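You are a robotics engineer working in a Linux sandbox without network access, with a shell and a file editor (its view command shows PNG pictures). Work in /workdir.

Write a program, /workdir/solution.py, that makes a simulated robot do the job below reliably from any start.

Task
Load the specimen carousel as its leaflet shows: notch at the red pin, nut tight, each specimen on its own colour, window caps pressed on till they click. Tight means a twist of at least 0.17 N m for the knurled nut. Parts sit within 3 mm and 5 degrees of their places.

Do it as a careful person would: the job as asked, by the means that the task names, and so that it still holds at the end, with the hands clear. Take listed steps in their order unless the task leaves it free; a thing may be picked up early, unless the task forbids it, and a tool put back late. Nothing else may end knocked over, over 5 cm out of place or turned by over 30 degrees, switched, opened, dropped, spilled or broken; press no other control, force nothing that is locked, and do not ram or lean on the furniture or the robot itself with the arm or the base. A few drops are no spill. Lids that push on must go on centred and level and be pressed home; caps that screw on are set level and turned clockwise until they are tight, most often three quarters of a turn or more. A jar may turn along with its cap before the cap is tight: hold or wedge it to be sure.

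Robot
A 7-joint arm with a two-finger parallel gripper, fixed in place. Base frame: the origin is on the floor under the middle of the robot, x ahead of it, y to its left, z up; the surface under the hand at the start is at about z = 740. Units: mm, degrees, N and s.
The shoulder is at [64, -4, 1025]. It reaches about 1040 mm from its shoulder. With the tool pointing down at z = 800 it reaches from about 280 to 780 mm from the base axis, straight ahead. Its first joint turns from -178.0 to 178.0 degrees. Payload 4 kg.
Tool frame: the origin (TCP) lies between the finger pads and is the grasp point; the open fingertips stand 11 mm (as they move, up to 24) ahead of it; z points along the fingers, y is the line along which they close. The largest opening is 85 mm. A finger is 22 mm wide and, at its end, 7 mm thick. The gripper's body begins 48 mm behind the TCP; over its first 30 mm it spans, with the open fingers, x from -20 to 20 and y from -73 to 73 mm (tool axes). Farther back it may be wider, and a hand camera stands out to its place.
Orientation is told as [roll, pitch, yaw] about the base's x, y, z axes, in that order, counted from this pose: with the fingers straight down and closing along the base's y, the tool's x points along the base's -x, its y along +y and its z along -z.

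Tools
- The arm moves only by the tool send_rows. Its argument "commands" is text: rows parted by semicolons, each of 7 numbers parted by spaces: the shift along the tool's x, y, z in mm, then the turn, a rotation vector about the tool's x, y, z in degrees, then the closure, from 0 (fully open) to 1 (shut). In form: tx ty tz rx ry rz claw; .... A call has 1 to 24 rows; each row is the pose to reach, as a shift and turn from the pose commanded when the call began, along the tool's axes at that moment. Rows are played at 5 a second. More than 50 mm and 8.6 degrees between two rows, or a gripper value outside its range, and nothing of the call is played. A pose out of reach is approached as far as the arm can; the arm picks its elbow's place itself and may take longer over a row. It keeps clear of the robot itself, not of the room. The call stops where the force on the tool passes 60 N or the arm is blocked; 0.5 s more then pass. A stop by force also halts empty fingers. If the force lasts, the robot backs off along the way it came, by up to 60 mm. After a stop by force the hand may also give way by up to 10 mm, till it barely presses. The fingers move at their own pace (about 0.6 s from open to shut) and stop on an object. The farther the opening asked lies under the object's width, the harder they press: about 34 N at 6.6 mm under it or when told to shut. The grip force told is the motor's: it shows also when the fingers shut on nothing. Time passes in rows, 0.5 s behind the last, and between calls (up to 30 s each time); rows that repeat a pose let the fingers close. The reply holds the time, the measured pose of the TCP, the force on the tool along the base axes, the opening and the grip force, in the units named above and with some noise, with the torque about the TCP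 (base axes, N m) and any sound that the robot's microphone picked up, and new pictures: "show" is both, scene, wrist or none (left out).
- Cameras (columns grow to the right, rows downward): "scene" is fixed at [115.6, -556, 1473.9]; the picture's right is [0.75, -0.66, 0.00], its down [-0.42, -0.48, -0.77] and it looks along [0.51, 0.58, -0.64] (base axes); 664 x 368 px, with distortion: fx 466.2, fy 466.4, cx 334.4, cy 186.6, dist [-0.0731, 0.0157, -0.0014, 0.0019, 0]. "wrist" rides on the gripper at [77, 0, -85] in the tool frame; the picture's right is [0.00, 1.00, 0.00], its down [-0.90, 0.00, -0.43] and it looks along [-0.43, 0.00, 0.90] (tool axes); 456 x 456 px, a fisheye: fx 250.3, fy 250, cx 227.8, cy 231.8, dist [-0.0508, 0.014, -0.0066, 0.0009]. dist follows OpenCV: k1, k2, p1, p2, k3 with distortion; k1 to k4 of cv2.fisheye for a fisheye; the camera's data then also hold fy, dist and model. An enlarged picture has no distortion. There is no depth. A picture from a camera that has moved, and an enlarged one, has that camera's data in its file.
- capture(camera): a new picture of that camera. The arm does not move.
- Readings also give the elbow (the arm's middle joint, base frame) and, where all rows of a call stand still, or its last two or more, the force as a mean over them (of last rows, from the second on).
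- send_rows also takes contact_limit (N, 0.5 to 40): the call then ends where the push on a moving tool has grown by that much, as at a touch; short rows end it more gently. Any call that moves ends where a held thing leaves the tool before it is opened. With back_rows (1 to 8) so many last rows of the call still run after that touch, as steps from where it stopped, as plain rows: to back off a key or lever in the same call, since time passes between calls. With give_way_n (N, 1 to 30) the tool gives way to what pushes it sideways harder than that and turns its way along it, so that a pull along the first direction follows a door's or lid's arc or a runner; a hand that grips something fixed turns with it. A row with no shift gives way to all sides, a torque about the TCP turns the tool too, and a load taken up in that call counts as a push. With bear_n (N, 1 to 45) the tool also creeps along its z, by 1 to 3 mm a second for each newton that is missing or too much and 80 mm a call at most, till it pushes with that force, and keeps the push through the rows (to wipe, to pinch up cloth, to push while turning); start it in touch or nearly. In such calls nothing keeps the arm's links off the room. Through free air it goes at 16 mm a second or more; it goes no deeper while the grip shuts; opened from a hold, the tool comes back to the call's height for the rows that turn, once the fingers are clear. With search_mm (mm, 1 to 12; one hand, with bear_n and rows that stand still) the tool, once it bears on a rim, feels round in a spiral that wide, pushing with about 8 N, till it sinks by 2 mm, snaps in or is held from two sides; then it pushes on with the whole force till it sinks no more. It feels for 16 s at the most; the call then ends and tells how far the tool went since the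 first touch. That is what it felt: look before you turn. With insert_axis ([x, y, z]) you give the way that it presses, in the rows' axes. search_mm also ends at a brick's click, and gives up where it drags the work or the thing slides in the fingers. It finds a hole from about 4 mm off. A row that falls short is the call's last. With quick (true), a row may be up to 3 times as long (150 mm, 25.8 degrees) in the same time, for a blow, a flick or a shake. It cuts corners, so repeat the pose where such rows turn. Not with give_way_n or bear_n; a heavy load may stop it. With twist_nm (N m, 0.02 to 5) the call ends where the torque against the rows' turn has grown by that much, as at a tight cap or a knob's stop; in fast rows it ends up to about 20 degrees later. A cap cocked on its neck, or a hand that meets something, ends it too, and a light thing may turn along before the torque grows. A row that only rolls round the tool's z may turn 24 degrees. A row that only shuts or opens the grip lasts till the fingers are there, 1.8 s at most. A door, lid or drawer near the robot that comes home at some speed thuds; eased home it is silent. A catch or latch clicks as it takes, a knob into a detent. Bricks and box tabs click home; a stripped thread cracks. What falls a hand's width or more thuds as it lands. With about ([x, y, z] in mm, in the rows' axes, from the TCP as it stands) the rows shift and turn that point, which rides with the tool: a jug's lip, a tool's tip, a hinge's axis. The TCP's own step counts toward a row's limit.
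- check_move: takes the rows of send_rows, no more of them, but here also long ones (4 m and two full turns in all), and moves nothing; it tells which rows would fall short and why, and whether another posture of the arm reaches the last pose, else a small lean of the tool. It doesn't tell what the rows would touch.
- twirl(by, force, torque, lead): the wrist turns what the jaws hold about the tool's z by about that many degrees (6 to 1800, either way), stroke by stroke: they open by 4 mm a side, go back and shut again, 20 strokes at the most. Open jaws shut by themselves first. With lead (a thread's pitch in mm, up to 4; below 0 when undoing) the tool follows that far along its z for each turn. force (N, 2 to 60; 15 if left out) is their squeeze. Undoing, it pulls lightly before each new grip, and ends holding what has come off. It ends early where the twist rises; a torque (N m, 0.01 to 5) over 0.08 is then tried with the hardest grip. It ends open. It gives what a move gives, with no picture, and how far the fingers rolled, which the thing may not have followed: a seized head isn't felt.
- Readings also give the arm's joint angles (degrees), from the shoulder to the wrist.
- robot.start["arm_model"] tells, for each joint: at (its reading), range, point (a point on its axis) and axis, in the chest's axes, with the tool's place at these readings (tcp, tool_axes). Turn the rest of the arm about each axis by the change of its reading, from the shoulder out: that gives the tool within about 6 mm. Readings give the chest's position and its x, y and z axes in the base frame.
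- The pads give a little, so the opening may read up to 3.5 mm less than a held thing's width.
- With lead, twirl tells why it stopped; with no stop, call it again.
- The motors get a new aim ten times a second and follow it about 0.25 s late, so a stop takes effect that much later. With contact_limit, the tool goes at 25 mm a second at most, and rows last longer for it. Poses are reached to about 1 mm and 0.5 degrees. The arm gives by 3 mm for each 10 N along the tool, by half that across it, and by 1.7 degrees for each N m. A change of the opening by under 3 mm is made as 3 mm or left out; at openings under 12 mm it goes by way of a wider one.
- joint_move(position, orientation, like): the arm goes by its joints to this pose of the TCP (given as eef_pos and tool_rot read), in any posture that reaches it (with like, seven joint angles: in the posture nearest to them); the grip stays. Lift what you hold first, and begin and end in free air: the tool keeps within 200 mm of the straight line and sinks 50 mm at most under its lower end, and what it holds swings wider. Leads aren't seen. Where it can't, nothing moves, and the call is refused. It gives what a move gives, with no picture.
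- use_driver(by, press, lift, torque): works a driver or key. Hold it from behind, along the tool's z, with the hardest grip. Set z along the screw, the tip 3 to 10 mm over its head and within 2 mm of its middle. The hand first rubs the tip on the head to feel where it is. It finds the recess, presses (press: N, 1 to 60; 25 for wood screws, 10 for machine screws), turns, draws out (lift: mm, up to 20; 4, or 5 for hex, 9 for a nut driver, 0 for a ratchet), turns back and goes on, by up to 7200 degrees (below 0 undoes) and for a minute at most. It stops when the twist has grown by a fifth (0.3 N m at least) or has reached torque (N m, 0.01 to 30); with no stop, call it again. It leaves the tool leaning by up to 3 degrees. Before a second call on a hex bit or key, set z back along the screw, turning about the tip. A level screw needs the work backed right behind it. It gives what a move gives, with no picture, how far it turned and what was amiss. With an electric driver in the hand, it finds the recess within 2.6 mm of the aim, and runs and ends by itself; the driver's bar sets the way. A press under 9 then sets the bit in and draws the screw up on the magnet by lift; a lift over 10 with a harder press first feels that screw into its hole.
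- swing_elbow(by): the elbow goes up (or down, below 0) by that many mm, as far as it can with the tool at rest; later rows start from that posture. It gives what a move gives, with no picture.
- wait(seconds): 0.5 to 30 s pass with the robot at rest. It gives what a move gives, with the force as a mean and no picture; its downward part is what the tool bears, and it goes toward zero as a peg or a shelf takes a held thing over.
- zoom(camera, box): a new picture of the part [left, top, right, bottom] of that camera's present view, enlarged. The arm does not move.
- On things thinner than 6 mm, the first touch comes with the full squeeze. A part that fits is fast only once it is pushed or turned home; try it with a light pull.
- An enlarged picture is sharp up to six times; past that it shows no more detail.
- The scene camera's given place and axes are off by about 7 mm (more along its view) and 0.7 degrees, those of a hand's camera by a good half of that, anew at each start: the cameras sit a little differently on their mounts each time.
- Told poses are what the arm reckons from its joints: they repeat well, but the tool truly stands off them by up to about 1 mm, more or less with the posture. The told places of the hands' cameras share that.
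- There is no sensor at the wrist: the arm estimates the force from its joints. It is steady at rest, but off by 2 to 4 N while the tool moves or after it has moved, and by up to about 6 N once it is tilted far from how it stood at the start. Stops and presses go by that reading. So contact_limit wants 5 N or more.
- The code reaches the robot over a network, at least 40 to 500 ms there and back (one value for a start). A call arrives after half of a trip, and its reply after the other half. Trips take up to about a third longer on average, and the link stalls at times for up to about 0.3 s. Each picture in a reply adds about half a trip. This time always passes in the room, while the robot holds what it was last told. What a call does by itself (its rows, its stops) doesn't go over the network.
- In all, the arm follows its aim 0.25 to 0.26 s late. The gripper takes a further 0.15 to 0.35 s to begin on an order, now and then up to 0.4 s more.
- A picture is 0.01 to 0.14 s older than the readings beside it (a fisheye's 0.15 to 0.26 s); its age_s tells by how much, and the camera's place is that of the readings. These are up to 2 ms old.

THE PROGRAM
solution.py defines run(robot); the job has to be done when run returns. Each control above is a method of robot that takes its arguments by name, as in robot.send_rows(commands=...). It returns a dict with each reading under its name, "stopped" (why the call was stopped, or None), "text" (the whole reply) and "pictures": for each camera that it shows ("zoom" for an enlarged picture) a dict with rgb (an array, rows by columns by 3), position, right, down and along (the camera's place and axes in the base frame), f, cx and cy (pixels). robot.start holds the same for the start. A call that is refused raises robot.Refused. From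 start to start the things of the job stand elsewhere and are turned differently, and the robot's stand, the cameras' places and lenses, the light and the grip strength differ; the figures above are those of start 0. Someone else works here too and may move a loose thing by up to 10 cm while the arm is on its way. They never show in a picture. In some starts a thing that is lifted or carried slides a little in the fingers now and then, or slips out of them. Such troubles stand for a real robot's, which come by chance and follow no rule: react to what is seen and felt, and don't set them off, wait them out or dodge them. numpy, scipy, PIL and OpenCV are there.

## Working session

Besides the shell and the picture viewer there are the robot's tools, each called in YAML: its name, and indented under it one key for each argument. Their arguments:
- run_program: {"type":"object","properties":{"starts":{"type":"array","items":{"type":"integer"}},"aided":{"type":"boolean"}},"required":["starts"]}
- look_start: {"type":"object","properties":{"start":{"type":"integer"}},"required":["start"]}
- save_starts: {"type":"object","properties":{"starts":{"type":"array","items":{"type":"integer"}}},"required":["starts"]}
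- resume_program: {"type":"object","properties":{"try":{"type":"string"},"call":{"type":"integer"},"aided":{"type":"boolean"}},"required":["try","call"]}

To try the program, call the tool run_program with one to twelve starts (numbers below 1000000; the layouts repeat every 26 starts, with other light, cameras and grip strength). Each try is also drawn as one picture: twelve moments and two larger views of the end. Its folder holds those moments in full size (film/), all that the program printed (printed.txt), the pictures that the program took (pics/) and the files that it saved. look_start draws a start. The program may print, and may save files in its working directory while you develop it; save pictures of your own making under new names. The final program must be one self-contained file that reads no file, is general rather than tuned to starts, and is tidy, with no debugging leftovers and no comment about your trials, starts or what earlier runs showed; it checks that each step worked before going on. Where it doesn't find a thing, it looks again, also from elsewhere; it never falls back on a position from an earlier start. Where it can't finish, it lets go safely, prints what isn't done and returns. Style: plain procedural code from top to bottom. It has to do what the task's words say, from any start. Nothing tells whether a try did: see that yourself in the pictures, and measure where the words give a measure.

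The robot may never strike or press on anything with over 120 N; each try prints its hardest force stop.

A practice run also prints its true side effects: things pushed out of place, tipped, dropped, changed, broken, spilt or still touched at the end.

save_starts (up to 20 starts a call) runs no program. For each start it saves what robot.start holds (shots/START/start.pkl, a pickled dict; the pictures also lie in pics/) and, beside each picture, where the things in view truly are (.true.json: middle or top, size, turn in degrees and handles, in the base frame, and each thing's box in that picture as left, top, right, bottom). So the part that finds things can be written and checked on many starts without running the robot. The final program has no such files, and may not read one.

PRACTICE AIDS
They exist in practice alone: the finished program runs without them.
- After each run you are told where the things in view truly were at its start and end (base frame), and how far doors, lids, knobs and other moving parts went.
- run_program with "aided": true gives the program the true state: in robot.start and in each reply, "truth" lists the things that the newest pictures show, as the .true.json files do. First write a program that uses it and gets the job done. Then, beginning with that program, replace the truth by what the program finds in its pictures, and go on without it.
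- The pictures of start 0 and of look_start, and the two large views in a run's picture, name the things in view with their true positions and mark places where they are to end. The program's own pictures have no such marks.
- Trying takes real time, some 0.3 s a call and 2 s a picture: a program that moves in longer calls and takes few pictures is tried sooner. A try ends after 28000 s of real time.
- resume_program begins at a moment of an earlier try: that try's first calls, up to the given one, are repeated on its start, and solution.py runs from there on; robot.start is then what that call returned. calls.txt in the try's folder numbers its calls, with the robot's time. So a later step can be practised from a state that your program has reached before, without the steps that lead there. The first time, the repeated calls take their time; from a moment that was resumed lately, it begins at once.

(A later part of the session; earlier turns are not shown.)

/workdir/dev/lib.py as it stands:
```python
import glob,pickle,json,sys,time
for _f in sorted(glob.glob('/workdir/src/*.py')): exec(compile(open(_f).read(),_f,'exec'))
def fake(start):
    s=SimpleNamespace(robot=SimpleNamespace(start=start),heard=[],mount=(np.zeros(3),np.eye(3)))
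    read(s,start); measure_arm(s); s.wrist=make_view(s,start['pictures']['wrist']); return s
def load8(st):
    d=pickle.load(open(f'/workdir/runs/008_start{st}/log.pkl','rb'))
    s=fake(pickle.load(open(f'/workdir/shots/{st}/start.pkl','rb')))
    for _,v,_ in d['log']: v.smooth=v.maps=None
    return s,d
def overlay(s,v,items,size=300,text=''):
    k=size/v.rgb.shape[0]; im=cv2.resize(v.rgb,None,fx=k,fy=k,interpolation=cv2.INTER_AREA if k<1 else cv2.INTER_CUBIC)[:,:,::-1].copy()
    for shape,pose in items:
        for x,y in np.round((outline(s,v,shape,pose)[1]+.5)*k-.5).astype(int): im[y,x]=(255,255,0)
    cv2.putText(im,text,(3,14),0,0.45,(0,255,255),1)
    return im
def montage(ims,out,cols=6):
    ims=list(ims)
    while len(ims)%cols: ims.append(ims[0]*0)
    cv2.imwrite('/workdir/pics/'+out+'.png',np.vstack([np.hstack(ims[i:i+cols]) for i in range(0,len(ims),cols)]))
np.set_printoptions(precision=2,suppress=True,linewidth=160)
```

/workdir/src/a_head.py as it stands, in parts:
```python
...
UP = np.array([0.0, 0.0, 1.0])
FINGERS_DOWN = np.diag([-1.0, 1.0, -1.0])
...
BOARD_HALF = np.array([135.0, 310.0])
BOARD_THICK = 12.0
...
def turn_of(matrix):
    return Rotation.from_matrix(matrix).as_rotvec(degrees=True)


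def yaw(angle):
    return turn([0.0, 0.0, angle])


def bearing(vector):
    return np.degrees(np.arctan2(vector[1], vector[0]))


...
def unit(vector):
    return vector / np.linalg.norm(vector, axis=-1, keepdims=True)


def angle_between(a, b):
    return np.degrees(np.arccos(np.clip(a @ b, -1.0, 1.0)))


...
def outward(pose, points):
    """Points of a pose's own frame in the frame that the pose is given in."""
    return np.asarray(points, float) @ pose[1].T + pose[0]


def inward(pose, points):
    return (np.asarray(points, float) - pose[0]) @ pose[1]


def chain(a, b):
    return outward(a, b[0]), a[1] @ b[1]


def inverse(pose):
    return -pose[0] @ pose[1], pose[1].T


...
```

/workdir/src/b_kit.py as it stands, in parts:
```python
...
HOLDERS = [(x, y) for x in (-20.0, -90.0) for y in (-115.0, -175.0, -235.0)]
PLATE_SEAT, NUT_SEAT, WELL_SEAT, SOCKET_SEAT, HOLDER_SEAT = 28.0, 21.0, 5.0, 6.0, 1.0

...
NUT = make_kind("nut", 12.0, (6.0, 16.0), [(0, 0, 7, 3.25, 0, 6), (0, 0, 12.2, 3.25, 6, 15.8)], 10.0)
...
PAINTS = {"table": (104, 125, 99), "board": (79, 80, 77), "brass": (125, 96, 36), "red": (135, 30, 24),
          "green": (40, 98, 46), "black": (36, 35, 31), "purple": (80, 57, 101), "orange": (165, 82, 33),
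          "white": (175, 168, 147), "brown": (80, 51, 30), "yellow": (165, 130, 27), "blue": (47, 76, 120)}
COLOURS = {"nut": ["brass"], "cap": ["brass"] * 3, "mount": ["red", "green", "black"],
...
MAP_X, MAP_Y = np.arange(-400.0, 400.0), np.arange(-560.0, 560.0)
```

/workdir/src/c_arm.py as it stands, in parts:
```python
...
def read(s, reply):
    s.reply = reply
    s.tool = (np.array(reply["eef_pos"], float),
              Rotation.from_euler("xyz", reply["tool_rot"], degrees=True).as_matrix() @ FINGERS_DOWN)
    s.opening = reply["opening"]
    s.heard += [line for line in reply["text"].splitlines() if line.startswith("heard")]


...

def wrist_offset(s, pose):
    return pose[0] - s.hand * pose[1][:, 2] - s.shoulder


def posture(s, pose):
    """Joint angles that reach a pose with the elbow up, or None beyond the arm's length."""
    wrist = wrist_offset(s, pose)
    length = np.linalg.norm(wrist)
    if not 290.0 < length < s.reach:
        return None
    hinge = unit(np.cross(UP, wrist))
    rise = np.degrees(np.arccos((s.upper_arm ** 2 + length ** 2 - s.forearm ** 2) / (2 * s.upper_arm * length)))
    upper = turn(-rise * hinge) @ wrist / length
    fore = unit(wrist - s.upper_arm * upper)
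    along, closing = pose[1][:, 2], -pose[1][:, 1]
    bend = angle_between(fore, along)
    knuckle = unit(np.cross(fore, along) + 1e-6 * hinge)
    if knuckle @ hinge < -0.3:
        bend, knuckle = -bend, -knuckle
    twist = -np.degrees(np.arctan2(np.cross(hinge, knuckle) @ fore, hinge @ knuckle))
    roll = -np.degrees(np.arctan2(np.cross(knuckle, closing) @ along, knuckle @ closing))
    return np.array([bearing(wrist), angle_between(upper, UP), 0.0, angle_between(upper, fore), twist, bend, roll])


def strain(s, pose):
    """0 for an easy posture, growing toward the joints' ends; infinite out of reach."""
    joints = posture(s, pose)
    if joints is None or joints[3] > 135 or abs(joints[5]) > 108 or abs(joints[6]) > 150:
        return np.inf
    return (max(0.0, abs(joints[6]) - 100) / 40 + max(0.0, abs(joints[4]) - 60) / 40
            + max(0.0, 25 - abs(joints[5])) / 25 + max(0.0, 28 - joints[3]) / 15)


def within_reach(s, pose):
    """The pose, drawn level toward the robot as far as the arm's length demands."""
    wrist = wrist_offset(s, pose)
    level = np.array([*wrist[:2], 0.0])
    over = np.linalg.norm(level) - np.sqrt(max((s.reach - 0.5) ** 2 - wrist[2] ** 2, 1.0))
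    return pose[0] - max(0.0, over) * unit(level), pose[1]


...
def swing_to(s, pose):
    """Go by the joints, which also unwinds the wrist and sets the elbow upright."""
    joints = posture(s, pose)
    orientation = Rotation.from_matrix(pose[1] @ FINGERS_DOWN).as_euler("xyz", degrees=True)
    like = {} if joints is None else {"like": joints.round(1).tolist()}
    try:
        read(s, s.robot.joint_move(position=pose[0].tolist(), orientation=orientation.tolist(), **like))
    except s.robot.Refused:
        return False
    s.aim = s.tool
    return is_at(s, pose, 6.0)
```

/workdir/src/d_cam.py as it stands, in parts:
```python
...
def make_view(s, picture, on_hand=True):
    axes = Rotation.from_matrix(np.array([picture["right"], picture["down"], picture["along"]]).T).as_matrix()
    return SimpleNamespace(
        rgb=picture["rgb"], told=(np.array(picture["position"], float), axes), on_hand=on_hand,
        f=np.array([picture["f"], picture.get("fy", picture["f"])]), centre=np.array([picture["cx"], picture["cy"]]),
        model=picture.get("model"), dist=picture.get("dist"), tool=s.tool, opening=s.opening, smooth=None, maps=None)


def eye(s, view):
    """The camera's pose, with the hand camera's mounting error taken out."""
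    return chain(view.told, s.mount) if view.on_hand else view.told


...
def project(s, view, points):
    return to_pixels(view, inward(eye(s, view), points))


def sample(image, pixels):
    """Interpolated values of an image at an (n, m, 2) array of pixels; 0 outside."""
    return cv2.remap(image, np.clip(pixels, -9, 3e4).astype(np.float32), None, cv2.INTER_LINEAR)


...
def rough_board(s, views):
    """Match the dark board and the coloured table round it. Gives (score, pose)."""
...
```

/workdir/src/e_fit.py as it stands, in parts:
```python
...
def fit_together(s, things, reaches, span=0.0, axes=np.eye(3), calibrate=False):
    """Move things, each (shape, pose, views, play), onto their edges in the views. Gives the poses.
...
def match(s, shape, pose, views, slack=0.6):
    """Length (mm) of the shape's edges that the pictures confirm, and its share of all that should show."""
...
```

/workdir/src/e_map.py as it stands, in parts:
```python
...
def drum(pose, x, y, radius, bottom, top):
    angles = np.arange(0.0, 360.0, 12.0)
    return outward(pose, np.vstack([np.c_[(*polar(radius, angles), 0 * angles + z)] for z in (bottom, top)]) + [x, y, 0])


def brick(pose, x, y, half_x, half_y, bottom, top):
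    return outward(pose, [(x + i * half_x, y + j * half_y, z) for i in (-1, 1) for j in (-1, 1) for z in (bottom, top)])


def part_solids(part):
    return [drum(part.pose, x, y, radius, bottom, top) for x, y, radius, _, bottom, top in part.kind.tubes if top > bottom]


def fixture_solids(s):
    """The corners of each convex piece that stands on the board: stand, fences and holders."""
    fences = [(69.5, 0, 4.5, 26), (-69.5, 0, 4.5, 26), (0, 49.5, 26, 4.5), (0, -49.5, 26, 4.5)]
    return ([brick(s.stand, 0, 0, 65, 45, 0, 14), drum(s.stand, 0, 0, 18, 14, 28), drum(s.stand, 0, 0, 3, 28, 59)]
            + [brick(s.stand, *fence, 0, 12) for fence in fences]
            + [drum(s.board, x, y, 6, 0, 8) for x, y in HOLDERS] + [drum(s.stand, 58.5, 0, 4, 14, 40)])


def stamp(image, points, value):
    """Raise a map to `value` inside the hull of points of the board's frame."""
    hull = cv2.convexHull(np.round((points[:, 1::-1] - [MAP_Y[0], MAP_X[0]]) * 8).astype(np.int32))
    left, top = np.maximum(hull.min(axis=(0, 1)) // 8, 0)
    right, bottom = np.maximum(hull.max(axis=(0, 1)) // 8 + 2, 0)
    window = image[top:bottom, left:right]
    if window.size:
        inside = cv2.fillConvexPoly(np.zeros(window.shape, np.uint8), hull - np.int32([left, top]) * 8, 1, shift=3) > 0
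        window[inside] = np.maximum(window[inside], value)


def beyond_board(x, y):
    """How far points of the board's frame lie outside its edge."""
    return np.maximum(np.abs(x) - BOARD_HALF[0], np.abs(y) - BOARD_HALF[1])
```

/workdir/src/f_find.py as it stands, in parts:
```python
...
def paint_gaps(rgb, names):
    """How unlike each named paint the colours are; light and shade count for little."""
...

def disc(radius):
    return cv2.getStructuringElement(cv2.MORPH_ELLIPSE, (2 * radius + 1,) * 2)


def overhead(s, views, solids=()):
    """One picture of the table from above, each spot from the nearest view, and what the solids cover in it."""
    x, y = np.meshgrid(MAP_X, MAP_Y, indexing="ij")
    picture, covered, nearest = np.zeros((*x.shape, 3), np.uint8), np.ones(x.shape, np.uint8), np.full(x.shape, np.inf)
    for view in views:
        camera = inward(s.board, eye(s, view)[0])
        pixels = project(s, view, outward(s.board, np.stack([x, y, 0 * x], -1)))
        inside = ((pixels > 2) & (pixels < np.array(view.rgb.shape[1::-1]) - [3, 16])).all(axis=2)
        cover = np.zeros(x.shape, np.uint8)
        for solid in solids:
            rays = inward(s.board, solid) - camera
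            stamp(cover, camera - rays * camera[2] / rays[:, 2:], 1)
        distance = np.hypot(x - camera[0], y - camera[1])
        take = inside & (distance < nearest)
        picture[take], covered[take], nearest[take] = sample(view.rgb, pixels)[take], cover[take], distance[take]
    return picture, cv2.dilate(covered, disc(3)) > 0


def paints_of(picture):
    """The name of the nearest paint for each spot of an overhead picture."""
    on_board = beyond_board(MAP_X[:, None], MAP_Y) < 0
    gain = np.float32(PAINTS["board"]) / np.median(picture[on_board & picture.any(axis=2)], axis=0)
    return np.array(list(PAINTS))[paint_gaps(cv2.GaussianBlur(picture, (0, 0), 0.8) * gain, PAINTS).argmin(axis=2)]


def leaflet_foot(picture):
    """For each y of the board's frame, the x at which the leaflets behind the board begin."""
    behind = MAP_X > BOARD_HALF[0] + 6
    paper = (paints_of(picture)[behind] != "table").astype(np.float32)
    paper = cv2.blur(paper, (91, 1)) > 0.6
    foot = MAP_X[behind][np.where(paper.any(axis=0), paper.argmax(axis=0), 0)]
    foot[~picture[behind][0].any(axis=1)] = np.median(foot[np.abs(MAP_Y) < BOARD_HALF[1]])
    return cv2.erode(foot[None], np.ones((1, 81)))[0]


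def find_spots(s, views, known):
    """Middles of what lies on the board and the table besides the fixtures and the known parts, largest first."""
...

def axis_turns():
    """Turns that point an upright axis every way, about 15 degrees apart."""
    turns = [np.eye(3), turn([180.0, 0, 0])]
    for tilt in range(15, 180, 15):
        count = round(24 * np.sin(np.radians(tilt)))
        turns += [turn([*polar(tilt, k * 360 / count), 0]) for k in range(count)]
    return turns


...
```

View /workdir/pics/m.png

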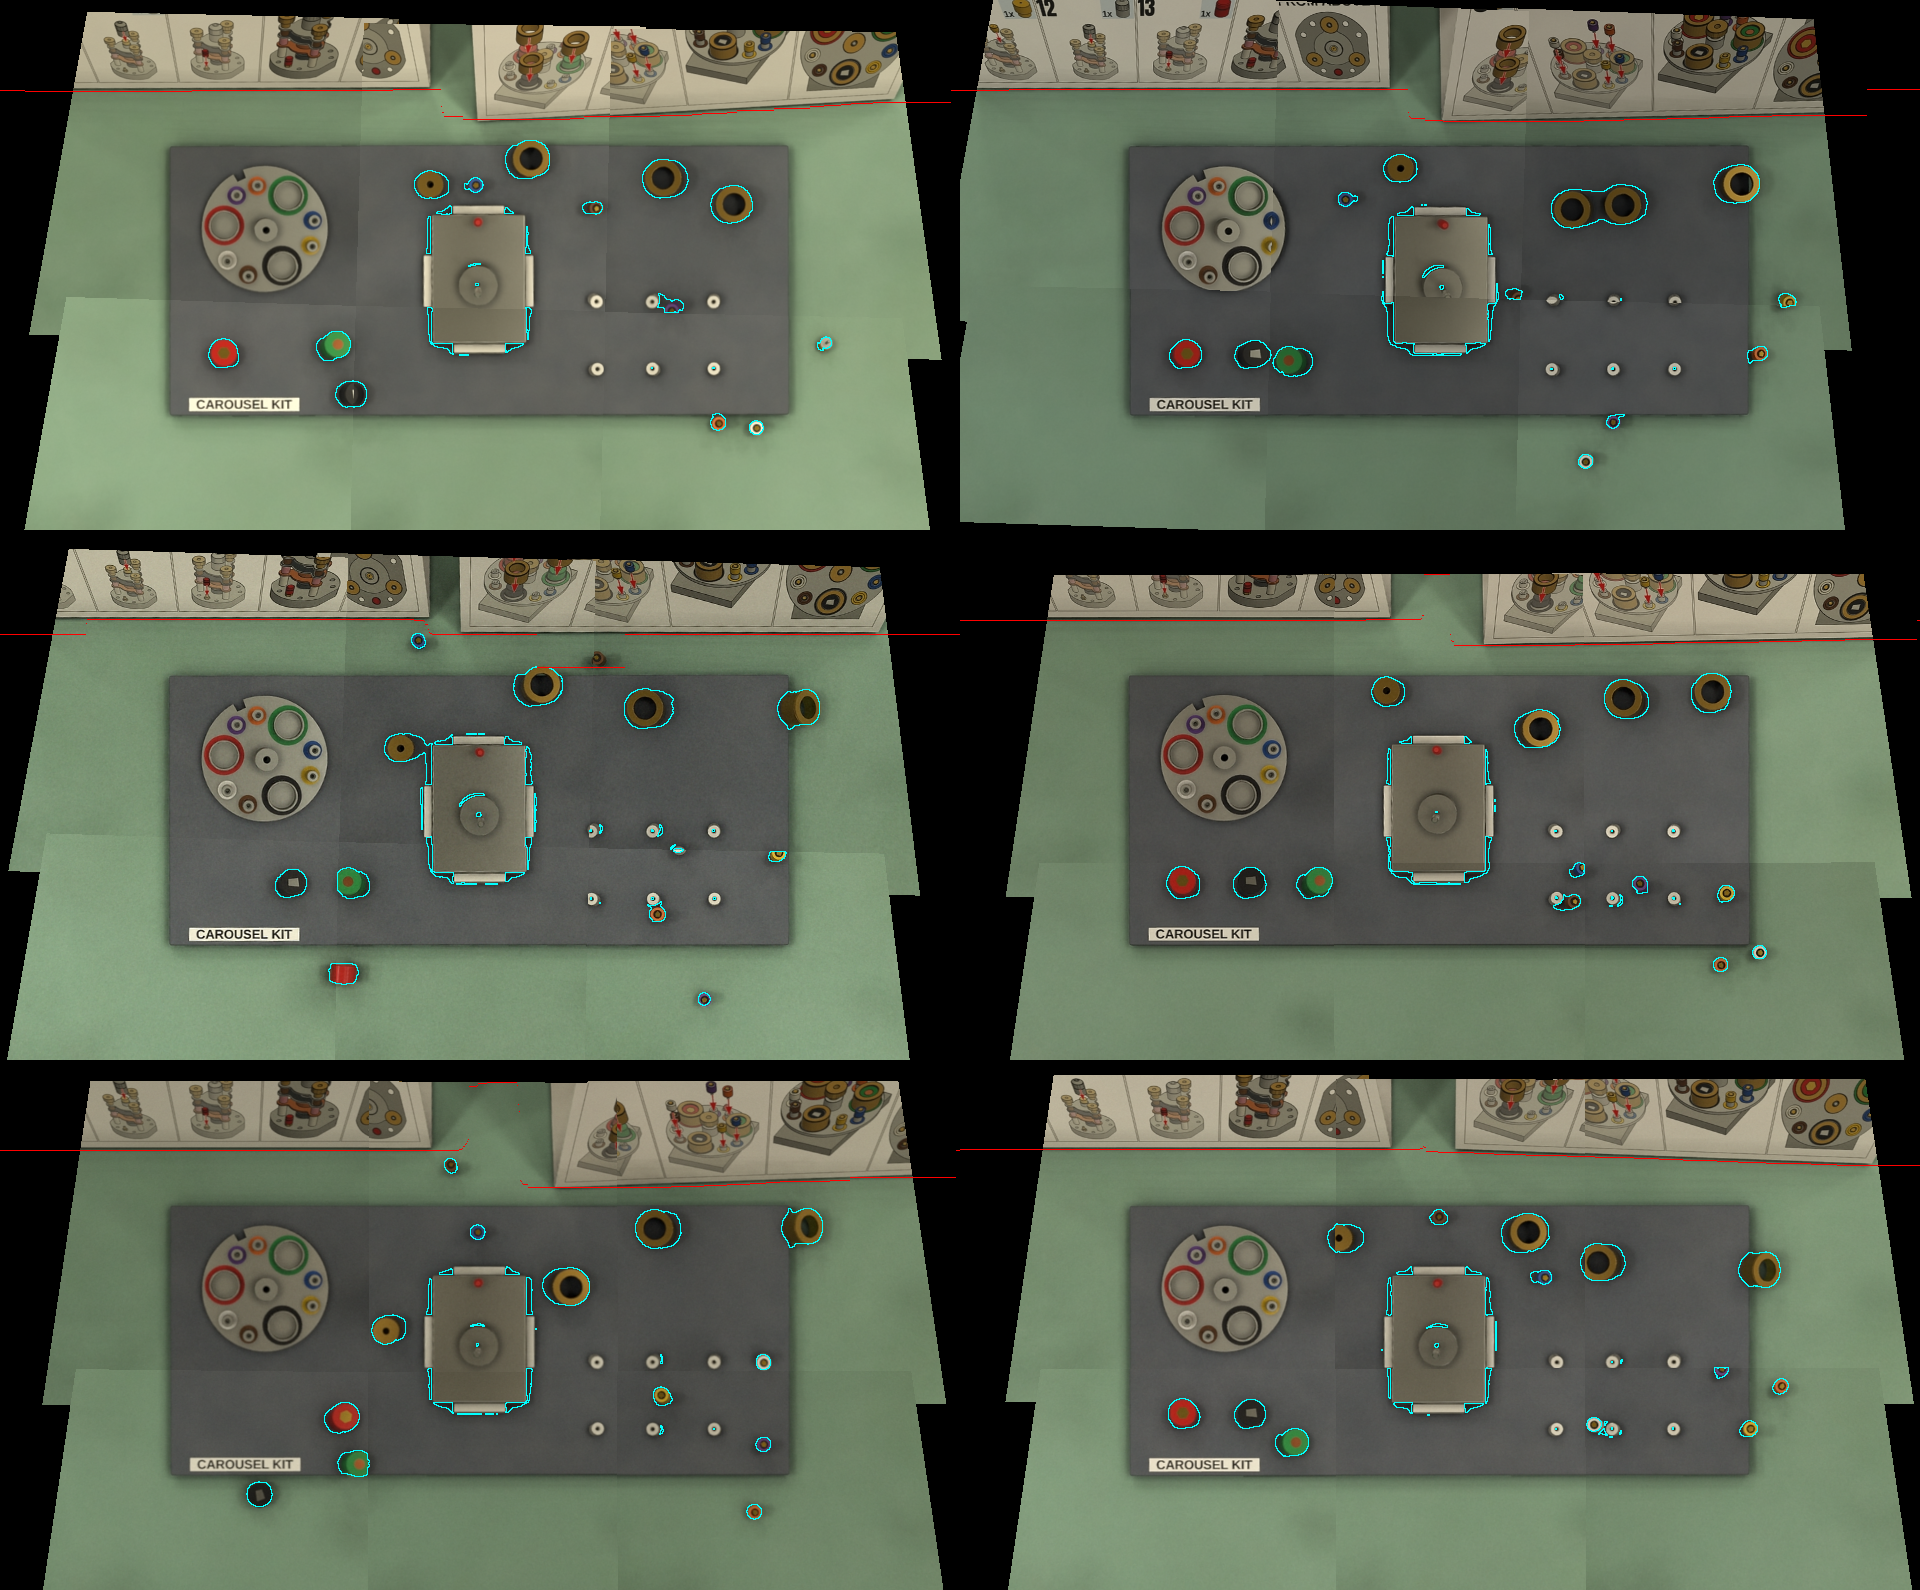

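```bash
cd /workdir; python - <<'E'
p='/workdir/src/f_find.py'; t=open(p).read()
a=t.index('def disc'); b=t.index('def axis_turns')
t=t[:a]+'''def disc(radius):
    return cv2.getStructuringElement(cv2.MORPH_ELLIPSE, (2 * radius + 1,) * 2)


def board_points(s, view, z):
    """For each pixel of an enlarged picture, where its ray meets the height z of the board's frame."""
    camera = chain(inverse(s.board), eye(s, view))
    pixels = np.stack(np.meshgrid(*map(np.arange, view.rgb.shape[1::-1])), -1)
    rays = np.dstack([(pixels - view.centre) / view.f, np.ones(pixels.shape[:2])]) @ camera[1].T
    return camera[0] + rays * (z - camera[0][2]) / np.minimum(rays[..., 2:], -0.05)


def measure_light(s, views):
    """The gain that gives the board its known grey."""
    greys = [view.rgb[beyond_board(board_points(s, view, 0.0)) < 0] for view in views]
    s.gain = np.float32(PAINTS["board"] / np.median(np.vstack(greys), axis=0))


def paints_of(s, view):
    """The name of the nearest paint for each pixel."""
    return np.array(list(PAINTS))[paint_gaps(cv2.GaussianBlur(view.rgb, (0, 0), 1.0) * s.gain, PAINTS).argmin(axis=2)]


def covered(s, view, solids):
    """The pixels that the solids cover, with a little to spare."""
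    mask = np.zeros(view.rgb.shape[:2], np.uint8)
    for solid in solids:
        pixels = np.clip(project(s, view, solid), -9999, 9999)
        cv2.fillConvexPoly(mask, cv2.convexHull(pixels.round().astype(np.int32)), 1)
    return cv2.dilate(mask, disc(4)) > 0


def leaflet_foot(s, views):
    """For each y of the board's frame, the x up to which the bare table shows before the leaflets."""
    xs = np.arange(BOARD_HALF[0], 260.0)
    grid = outward(s.board, np.stack(np.meshgrid(xs, MAP_Y, [-BOARD_THICK], indexing="ij"), -1)[:, :, 0])
    bare = np.max([sample(np.float32(paints_of(s, view) == "table"), project(s, view, grid)) for view in views], axis=0)
    foot = np.where(cv2.blur(bare, (91, 1)) > 0.35, xs[:, None], 0).max(axis=0)
    foot[foot == 0] = foot[np.abs(MAP_Y) < BOARD_HALF[1]].clip(xs[0]).min()
    return cv2.erode(foot[None], np.ones((1, 71)))[0] - 1.0


def find_spots(s, views, known):
    """(radius, middle) of each thing on the board and the table that is no fixture or known part, largest first."""
    fixtures, spots = fixture_solids(s), []
    for view in views:
        points, paints = board_points(s, view, 6.0), paints_of(s, view)
        pale, dark = np.isin(paints, ["white", "steel"]), paints == "black"
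        shown = ~np.isin(paints, ["table", "board"]) & ~(covered(s, view, fixtures) & (pale | dark))
        shown &= ~(covered(s, view, [brick(s.board, *LABEL, 0, 0)]) & pale)
        shown &= ~covered(s, view, fixtures[:2] + [solid for part in known for solid in part_solids(part)])
        shown &= points[..., 0] < np.interp(points[..., 1], MAP_Y, s.leaflets) - 8
        shown = cv2.morphologyEx(np.pad(shown[:-14], 1).astype(np.uint8), cv2.MORPH_CLOSE, disc(2))
        for contour in cv2.findContours(shown, cv2.RETR_CCOMP, cv2.CHAIN_APPROX_SIMPLE)[0]:
            if cv2.contourArea(contour) < 2500:
                cv2.drawContours(shown, [contour], 0, 1, -1)
        size = cv2.GaussianBlur(cv2.distanceTransform(shown, cv2.DIST_L2, 5), (0, 0), 1.5)[1:-1, 1:-1]
        for i, j in np.argwhere((size > 3.0) & (size == cv2.dilate(size, disc(6)))):
            middle = outward(s.board, points[i, j])
            spots.append((size[i, j] * inward(eye(s, view), middle)[2] / view.f[0], middle))
    kept = []
    for radius, middle in sorted(spots, key=lambda spot: -spot[0]):
        if all(np.linalg.norm(middle - other) > size + 6 for size, other in kept):
            kept.append((radius, middle))
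    return kept


'''+t[b:]
open(p,'w').write(t)
p='/workdir/src/e_map.py'; t=open(p).read()
a=t.index('    return ([brick(s.stand, 0, 0, 65'); b=t.index('def stamp')
t=t[:a]+'''    return ([drum(s.stand, 58.5, 0, 4, 14, 40), drum(s.stand, 0, 0, 3, 28, 59), drum(s.stand, 0, 0, 18, 14, 28),
             brick(s.stand, 0, 0, 65, 45, 0, 14)] + [brick(s.stand, *fence, 0, 12) for fence in fences]
            + [drum(s.board, x, y, 6, 0, 8) for x, y in HOLDERS])


'''+t[b:]
t=t.replace('''def beyond_board(x, y):''','def beyond_board(points):').replace("np.maximum(np.abs(x) - BOARD_HALF[0], np.abs(y) - BOARD_HALF[1])","(np.abs(points[..., :2]) - BOARD_HALF).max(axis=-1)")
open(p,'w').write(t)
p='/workdir/src/b_kit.py'; t=open(p).read()
t=t.replace('"blue": (47, 76, 120)}','"blue": (47, 76, 120),\n          "steel": (125, 121, 102)}').replace("PLATE_SEAT, NUT","LABEL = (-123.0, 234.0, 8.0, 57.0)\nPLATE_SEAT, NUT")
open(p,'w').write(t)
E
cat > dev/t_sv.py <<'E'
exec(open('/workdir/dev/lib.py').read())
cal=pickle.load(open('/workdir/dev/cal.pkl','rb'))
ims=[]
for st in cal:
    s,d=load8(st); s.mount,s.board,s.stand,pl=cal[st]; t0=time.time()
    sv=[v for t,v,_ in d['log'] if t=='survey']
    measure_light(s,sv); s.leaflets=leaflet_foot(s,sv)
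    spots=find_spots(s,sv,[])
    T=np.array([t['centre'] for t in d['truth'] if t['name'] in('polished mount','knurled nut','tall stub','window cap','carousel plate')])
    print(st,round(time.time()-t0,1),' '.join(f"{z:.1f}:{np.linalg.norm((T-p)[:,:2],axis=1).min():.0f}" for z,p in spots))
    print('   ',s.leaflets[60::100])
E
python dev/t_sv.py
```

```text
0 2.0 58.0:4 19.2:0 18.3:2 18.0:1 13.7:5 13.3:0 13.0:1 12.9:3 6.6:3 6.5:1 6.1:1 5.9:1 5.9:1 5.6:3 3.8:53 3.2:136
    [160. 178. 173. 167. 162. 160. 192. 191. 191. 152. 160.]
1 1.9 59.1:8 22.7:3 19.3:1 18.4:3 13.7:4 13.6:1 13.3:3 13.2:1 7.2:5 7.0:1 6.9:1 5.8:1 5.8:1 5.0:1 4.3:63
    [159. 141. 164. 161. 161. 159. 192. 192. 192. 192. 134.]
3 1.8 58.2:2 20.1:1 18.6:4 16.9:1 13.7:1 13.6:3 13.4:2 10.4:0 6.8:4 6.8:83 6.7:1 6.3:3 5.7:3 5.6:1 4.6:1 2.8:142
    [177. 140. 177. 177. 177. 177. 192. 193. 192. 192. 177.]
5 2.0 59.3:3 18.5:2 18.1:2 18.0:3 14.7:1 14.1:2 13.8:4 13.8:2 7.4:0 6.8:4 6.5:2 6.3:4 6.2:3 5.8:2 5.6:65
    [167. 172. 170. 168. 167. 242. 193. 192. 192. 140. 167.]
6 1.8 58.9:3 21.8:4 18.7:1 17.0:1 14.3:0 13.6:1 12.2:3 10.9:2 8.1:7 6.9:2 6.6:5 6.1:2 6.0:1 5.8:1 4.5:61 2.7:40
    [153. 163. 159. 154. 153. 258. 192. 192. 192. 138. 153.]
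7 2.2 58.5:3 18.5:3 18.3:3 16.6:3 13.6:1 13.5:1 13.0:3 12.4:3 7.0:1 6.9:2 6.4:4 6.3:3 6.3:1 6.2:4
    [140. 177. 180. 183. 187. 190. 193. 192. 192. 136. 181.]
9 1.7 58.1:2 18.7:2 17.7:2 17.5:1 14.4:1 13.9:1 13.0:2 10.8:2 6.7:2 6.4:6 6.3:7 5.5:2 5.3:0 4.5:2 2.4:64
    [171. 136. 176. 174. 171. 171. 192. 192. 192. 192. 171.]
12 1.6 58.0:1 18.4:0 18.4:2 17.9:1 14.7:1 14.1:7 12.7:2 8.8:4 7.1:3 6.9:1 6.2:3 6.1:1 6.1:1 5.7:3 3.3:108 2.9:62
    [171. 169. 170. 174. 178. 183. 192. 192. 192. 162. 171.]
```

```bash
cd /workdir; python - <<'E'
p='/workdir/src/f_find.py'; t=open(p).read()
a=t.index('def leaflet_foot'); b=t.index('def find_spots')
t=t[:a]+'''def leaflet_foot(s, views):
    """For each y of the map, the x up to which the bare table shows before the leaflets."""
    xs, ys = np.arange(BOARD_HALF[0], 240.0), np.arange(-BOARD_HALF[1], BOARD_HALF[1])
    grid = outward(s.board, np.stack(np.meshgrid(xs, ys, [-BOARD_THICK], indexing="ij"), -1)[:, :, 0])
    bare = np.max([sample(np.float32(paints_of(s, view) == "table"), project(s, view, grid)) for view in views], axis=0)
    foot = np.where(cv2.blur(bare, (91, 1)) > 0.35, xs[:, None], xs[0]).max(axis=0)
    return np.interp(MAP_Y, ys, cv2.erode(foot[None], np.ones((1, 71)))[0])


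'''+t[b:]
open(p,'w').write(t)
E
cat > dev/t_lf.py <<'E'
exec(open('/workdir/dev/lib.py').read())
cal=pickle.load(open('/workdir/dev/cal.pkl','rb'))
s,d=load8(0); s.mount,s.board,s.stand,pl=cal[0]
sv=[v for t,v,_ in d['log'] if t=='survey']
measure_light(s,sv); s.leaflets=leaflet_foot(s,sv)
ims=[]
for lean in (20,24,27,30,33,36):
    ys=np.arange(-250,-20,1.); ls=np.arange(0,90,1.)
    Y,L=np.meshgrid(ys,ls); P=np.stack([np.interp(Y,MAP_Y,s.leaflets)+L*np.sin(np.radians(lean)),Y,-12+L*np.cos(np.radians(lean))],-1)
    A=[sample(v.rgb,project(s,v,outward(s.board,P))).astype(float).mean(2) for v in sv[3:5]]
    ok=(A[0]>0)&(A[1]>0); ok=cv2.erode(ok.astype(np.uint8),np.ones((5,5)))>0
    A=[cv2.GaussianBlur(a,(0,0),1)-cv2.GaussianBlur(a,(0,0),4) for a in A]
    print(lean,np.corrcoef(A[0][ok],A[1][ok])[0,1],ok.sum())
v=make_view(s,s.robot.start['pictures']['scene'],False); im=cv2.resize(v.rgb[...,::-1],None,fx=2,fy=2)
for lean,c in((20,(0,0,255)),(27,(0,255,0)),(36,(255,0,0))):
    ys=np.arange(-400,400,5.); P=np.c_[np.interp(ys,MAP_Y,s.leaflets)+265*np.tan(np.radians(lean)),ys,253+0*ys]
    for u in project(s,v,outward(s.board,P)): cv2.circle(im,tuple((u*2).astype(int)),1,c,-1)
cv2.imwrite('/workdir/pics/m.png',im)
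E
python dev/t_lf.py
```

```text
20 0.27395333033664687 4311
24 0.23696372661995005 4344
27 0.3447274181053858 4381
30 0.5205752264444606 4443
33 0.4065705556447578 4506
36 0.2916366609058348 4588
```

View /workdir/pics/m.png

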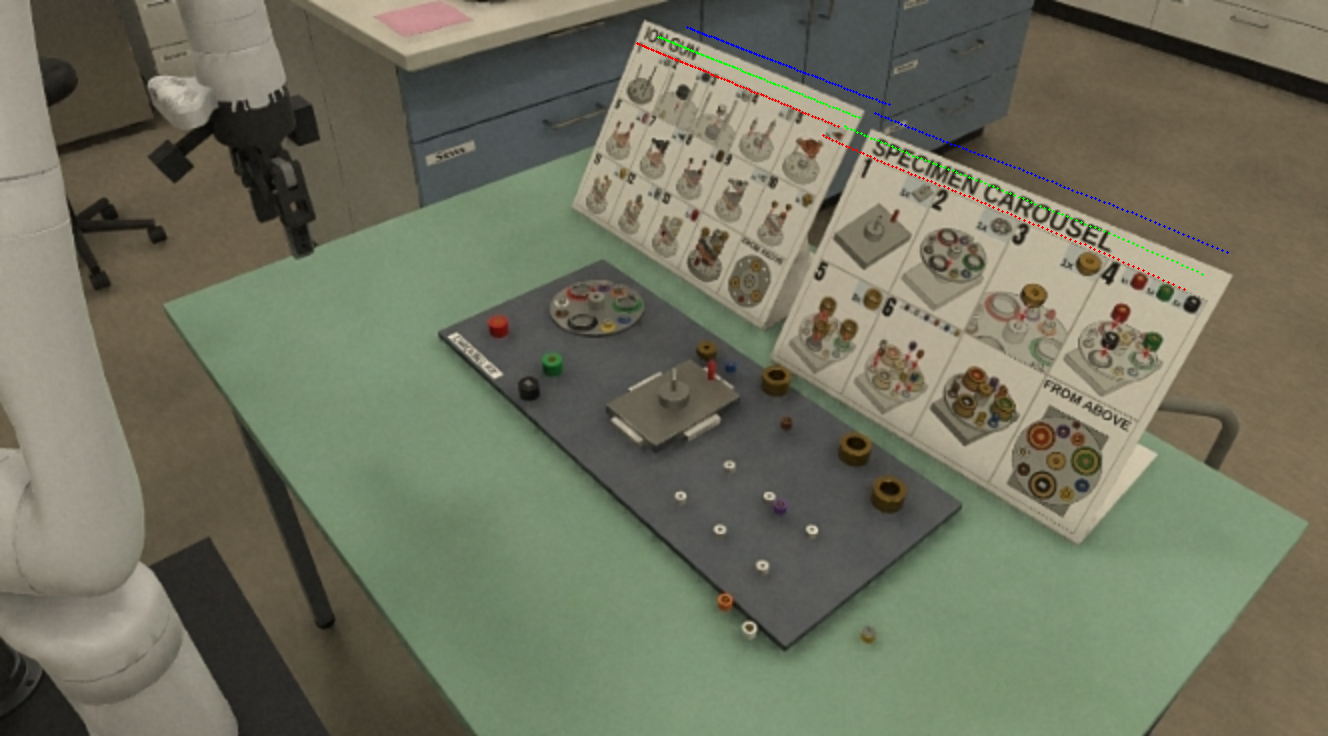

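```bash
cd /workdir
python - <<'E'
p='/workdir/src/a_head.py'; t=open(p).read()
t=t.replace("    return np.degrees(np.arctan2(vector[1], vector[0]))","    return np.degrees(np.arctan2(vector[..., 1], vector[..., 0]))")
t=t.replace('''def angle_between(a, b):
    return np.degrees(np.arccos(np.clip(a @ b, -1.0, 1.0)))
''','''def dot(a, b):
    return (a * b).sum(axis=-1)


def angle_between(a, b):
    return np.degrees(np.arccos(np.clip(dot(a, b), -1.0, 1.0)))


def angle_round(axis, a, b):
    return np.degrees(np.arctan2(dot(np.cross(a, b), axis), dot(a, b)))
''')
open(p,'w').write(t)
p='/workdir/src/c_arm.py'; t=open(p).read()
a=t.index('def wrist_offset'); b=t.index('def within_reach')
t=t[:a]+'''def wrist_offset(s, pose):
    return pose[0] - s.hand * pose[1][..., 2] - s.shoulder


def posture(s, pose):
    """The seven joint angles that reach a pose, or a stack of poses, with the elbow up."""
    wrist = wrist_offset(s, pose)
    length = np.linalg.norm(wrist, axis=-1, keepdims=True)
    hinge = unit(np.cross(UP, wrist))
    cosine = np.clip((s.upper_arm ** 2 + length ** 2 - s.forearm ** 2) / (2 * s.upper_arm * length), -1, 1)
    upper = (cosine * wrist + np.sqrt(1 - cosine ** 2) * np.cross(wrist, hinge)) / length
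    fore = unit(wrist - s.upper_arm * upper)
    along, closing = pose[1][..., 2], -pose[1][..., 1]
    knuckle = unit(np.cross(fore, along) + 1e-6 * hinge)
    knuckle *= np.where(dot(knuckle, hinge) < -0.3, -1.0, 1.0)[..., None]
    return np.array([bearing(wrist), angle_between(upper, UP), 0 * length[..., 0], angle_between(upper, fore),
                     -angle_round(fore, hinge, knuckle), angle_round(knuckle, fore, along),
                     -angle_round(along, knuckle, closing)])


def strain(s, pose):
    """0 for an easy posture, growing toward the joints' ends; infinite out of reach."""
    _, _, _, elbow, twist, bend, roll = np.abs(posture(s, pose))
    excess = np.array([(roll - 100) / 40, (twist - 60) / 40, (25 - bend) / 25, (28 - elbow) / 15])
    possible = (np.linalg.norm(wrist_offset(s, pose), axis=-1) < s.reach) & (elbow < 133) & (bend < 108) & (roll < 150)
    return np.where(possible, np.maximum(excess, 0).sum(axis=0), np.inf)


'''+t[b:]
t=t.replace('''    joints = posture(s, pose)
    orientation''','''    orientation''').replace('''    like = {} if joints is None else {"like": joints.round(1).tolist()}
''','').replace('''orientation=orientation.tolist(), **like))''','''orientation=orientation.tolist(),
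                                   like=posture(s, pose).round(1).tolist()))''')
open(p,'w').write(t)
E
cat > dev/t_post.py <<'E'
exec(open('/workdir/dev/lib.py').read())
L=pickle.load(open('/workdir/runs/007_start0/log.pkl','rb'))
s,d=load8(0)
for e in L[::4]:
    pose=(np.array(e[2]),Rotation.from_euler('xyz',e[3],degrees=True).as_matrix()@FINGERS_DOWN)
    print(posture(s,pose),np.array(e[4]),strain(s,pose))
print(strain(s,(np.array([pose[0]]*3),np.array([pose[1]]*3))))
E
python dev/t_post.py
```

```text
[22.29 67.17  0.   35.13 -0.01 77.5  92.61] [ 25.4  67.1  12.3  35.5 -11.6  77.9  96.8] 0.0
[ 7.96 66.69  0.   36.81  0.01 76.4  81.94] [ 12.   66.7  15.2  37.3 -14.3  77.   87.2] 0.0
[30.42 51.92  0.   70.01  0.02 57.86 59.37] [ 20.5  54.  -20.4  69.4  19.2  59.7  47.1] 0.0
[-17.16  68.09   0.    33.6   -0.02  78.41  77.16] [-20.6  68.9 -13.6  33.2  12.9  78.9  73.1] 0.0
[-5.41 61.39  0.   48.32 -0.21 70.31 95.58] [-12.   62.9 -19.   47.7  17.6  71.5  87.4] 0.0
[ 8.33 43.91  0.   76.27 -0.14 59.66 36.84] [ 2.9 44.6 -9.9 75.9  7.9 60.  31.2] 0.0
[0. 0. 0.]
```

```bash
cd /workdir; cat > dev/t_cal2.py <<'E'
exec(open('/workdir/dev/lib.py').read())
cal=pickle.load(open('/workdir/dev/cal.pkl','rb'))
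for st in (0,1,3,5,6,7,9,12):
    s,d=load8(st)
    sv=[v for t,v,_ in d['log'] if t=='survey']; tv=[v for t,v,_ in d['log'] if t=='stand']
    pv=[v for t,v,x in d['log'] if t=='part' and x['name']=='carousel plate']
    sc,b=rough_board(s,sv); tb=d['true_board']; tp=chain(tb,([52,215,0],yaw(25)))
    e=lambda b,tb=tb:np.r_[inward(tb,b[0])[:2],turn_of(tb[1].T@b[1])[2]]
    flat=[20,20,0,0,0,3]
    b=fit(s,BOARD,b,sv,flat,[14,14,10,8,6,4])
    stand=fit(s,STAND,b,tv,[20,20,0,0,0,.3],[2,1.5,1],span=25,calibrate=True)
    b=fit(s,BOARD,(stand[0],b[1]),sv,flat,[6,4,3])
    b,stand=fit_together(s,[(BOARD,b,sv,flat),(STAND,stand,tv,flat)],[3,2,2,1.5,1.5,1,1,1],calibrate=True)
    pl=fit(s,PLATE.shape,tp,pv,[5,5,5,0,0,3],span=5)
    print(st,e(b),e(stand),pl[0]-cal[st][3][0],'|',s.mount[0]-cal[st][0][0],turn_of(s.mount[1])-turn_of(cal[st][0][1]),match(s,STAND,stand,tv)[1].round(2),match(s,STAND,(stand[0],stand[1]@yaw(180)),tv)[1].round(2))
E
python dev/t_cal2.py
```

```text
0 [ 0.28 -1.24 -0.04] [-0.22 -0.82  0.01] [-0.02 -0.   -0.16] | [-0.09  0.03  0.07] [0.01 0.02 0.01] 0.85 0.78
1 [ 1.13 -0.44 -0.08] [ 0.31 -0.25 -0.07] [-0.03 -0.02 -0.31] | [ 0.03 -0.09  0.18] [-0.02 -0.    0.  ] 0.86 0.8
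3 [-0.35 -0.54 -0.08] [-0.05 -0.13 -0.78] [ 0.08 -0.07 -0.67] | [ 0.42 -2.24  0.6 ] [-0.58 -0.09  0.59] 0.87 0.8
5 [ 1.74 -1.01 -0.01] [ 0.75 -1.2   0.12] [-0.22  0.01 -0.53] | [0.03 0.26 0.23] [ 0.08 -0.01  0.  ] 0.84 0.78
6 [ 1.59  1.3  -0.04] [0.22 0.64 0.07] [-0.02 -0.02 -0.23] | [0.12 0.22 0.1 ] [ 0.06 -0.03 -0.01] 0.83 0.77
7 [ 1.99 -0.57 -0.09] [ 0.65 -0.94  0.05] [-0.02  0.02 -0.19] | [0.09 0.14 0.07] [ 0.04 -0.02 -0.01] 0.83 0.77
9 [ 1.82 -0.56 -0.04] [ 0.48 -0.03 -0.04] [-0.02  0.04 -0.09] | [-0.04  0.2   0.04] [0.06 0.01 0.  ] 0.84 0.78
12 [ 0.45  0.52 -0.07] [-0.28 -0.59 -0.05] [-0.01 -0.    0.15] | [ 0.06 -0.06 -0.09] [-0.02 -0.02 -0.01] 0.87 0.81
```

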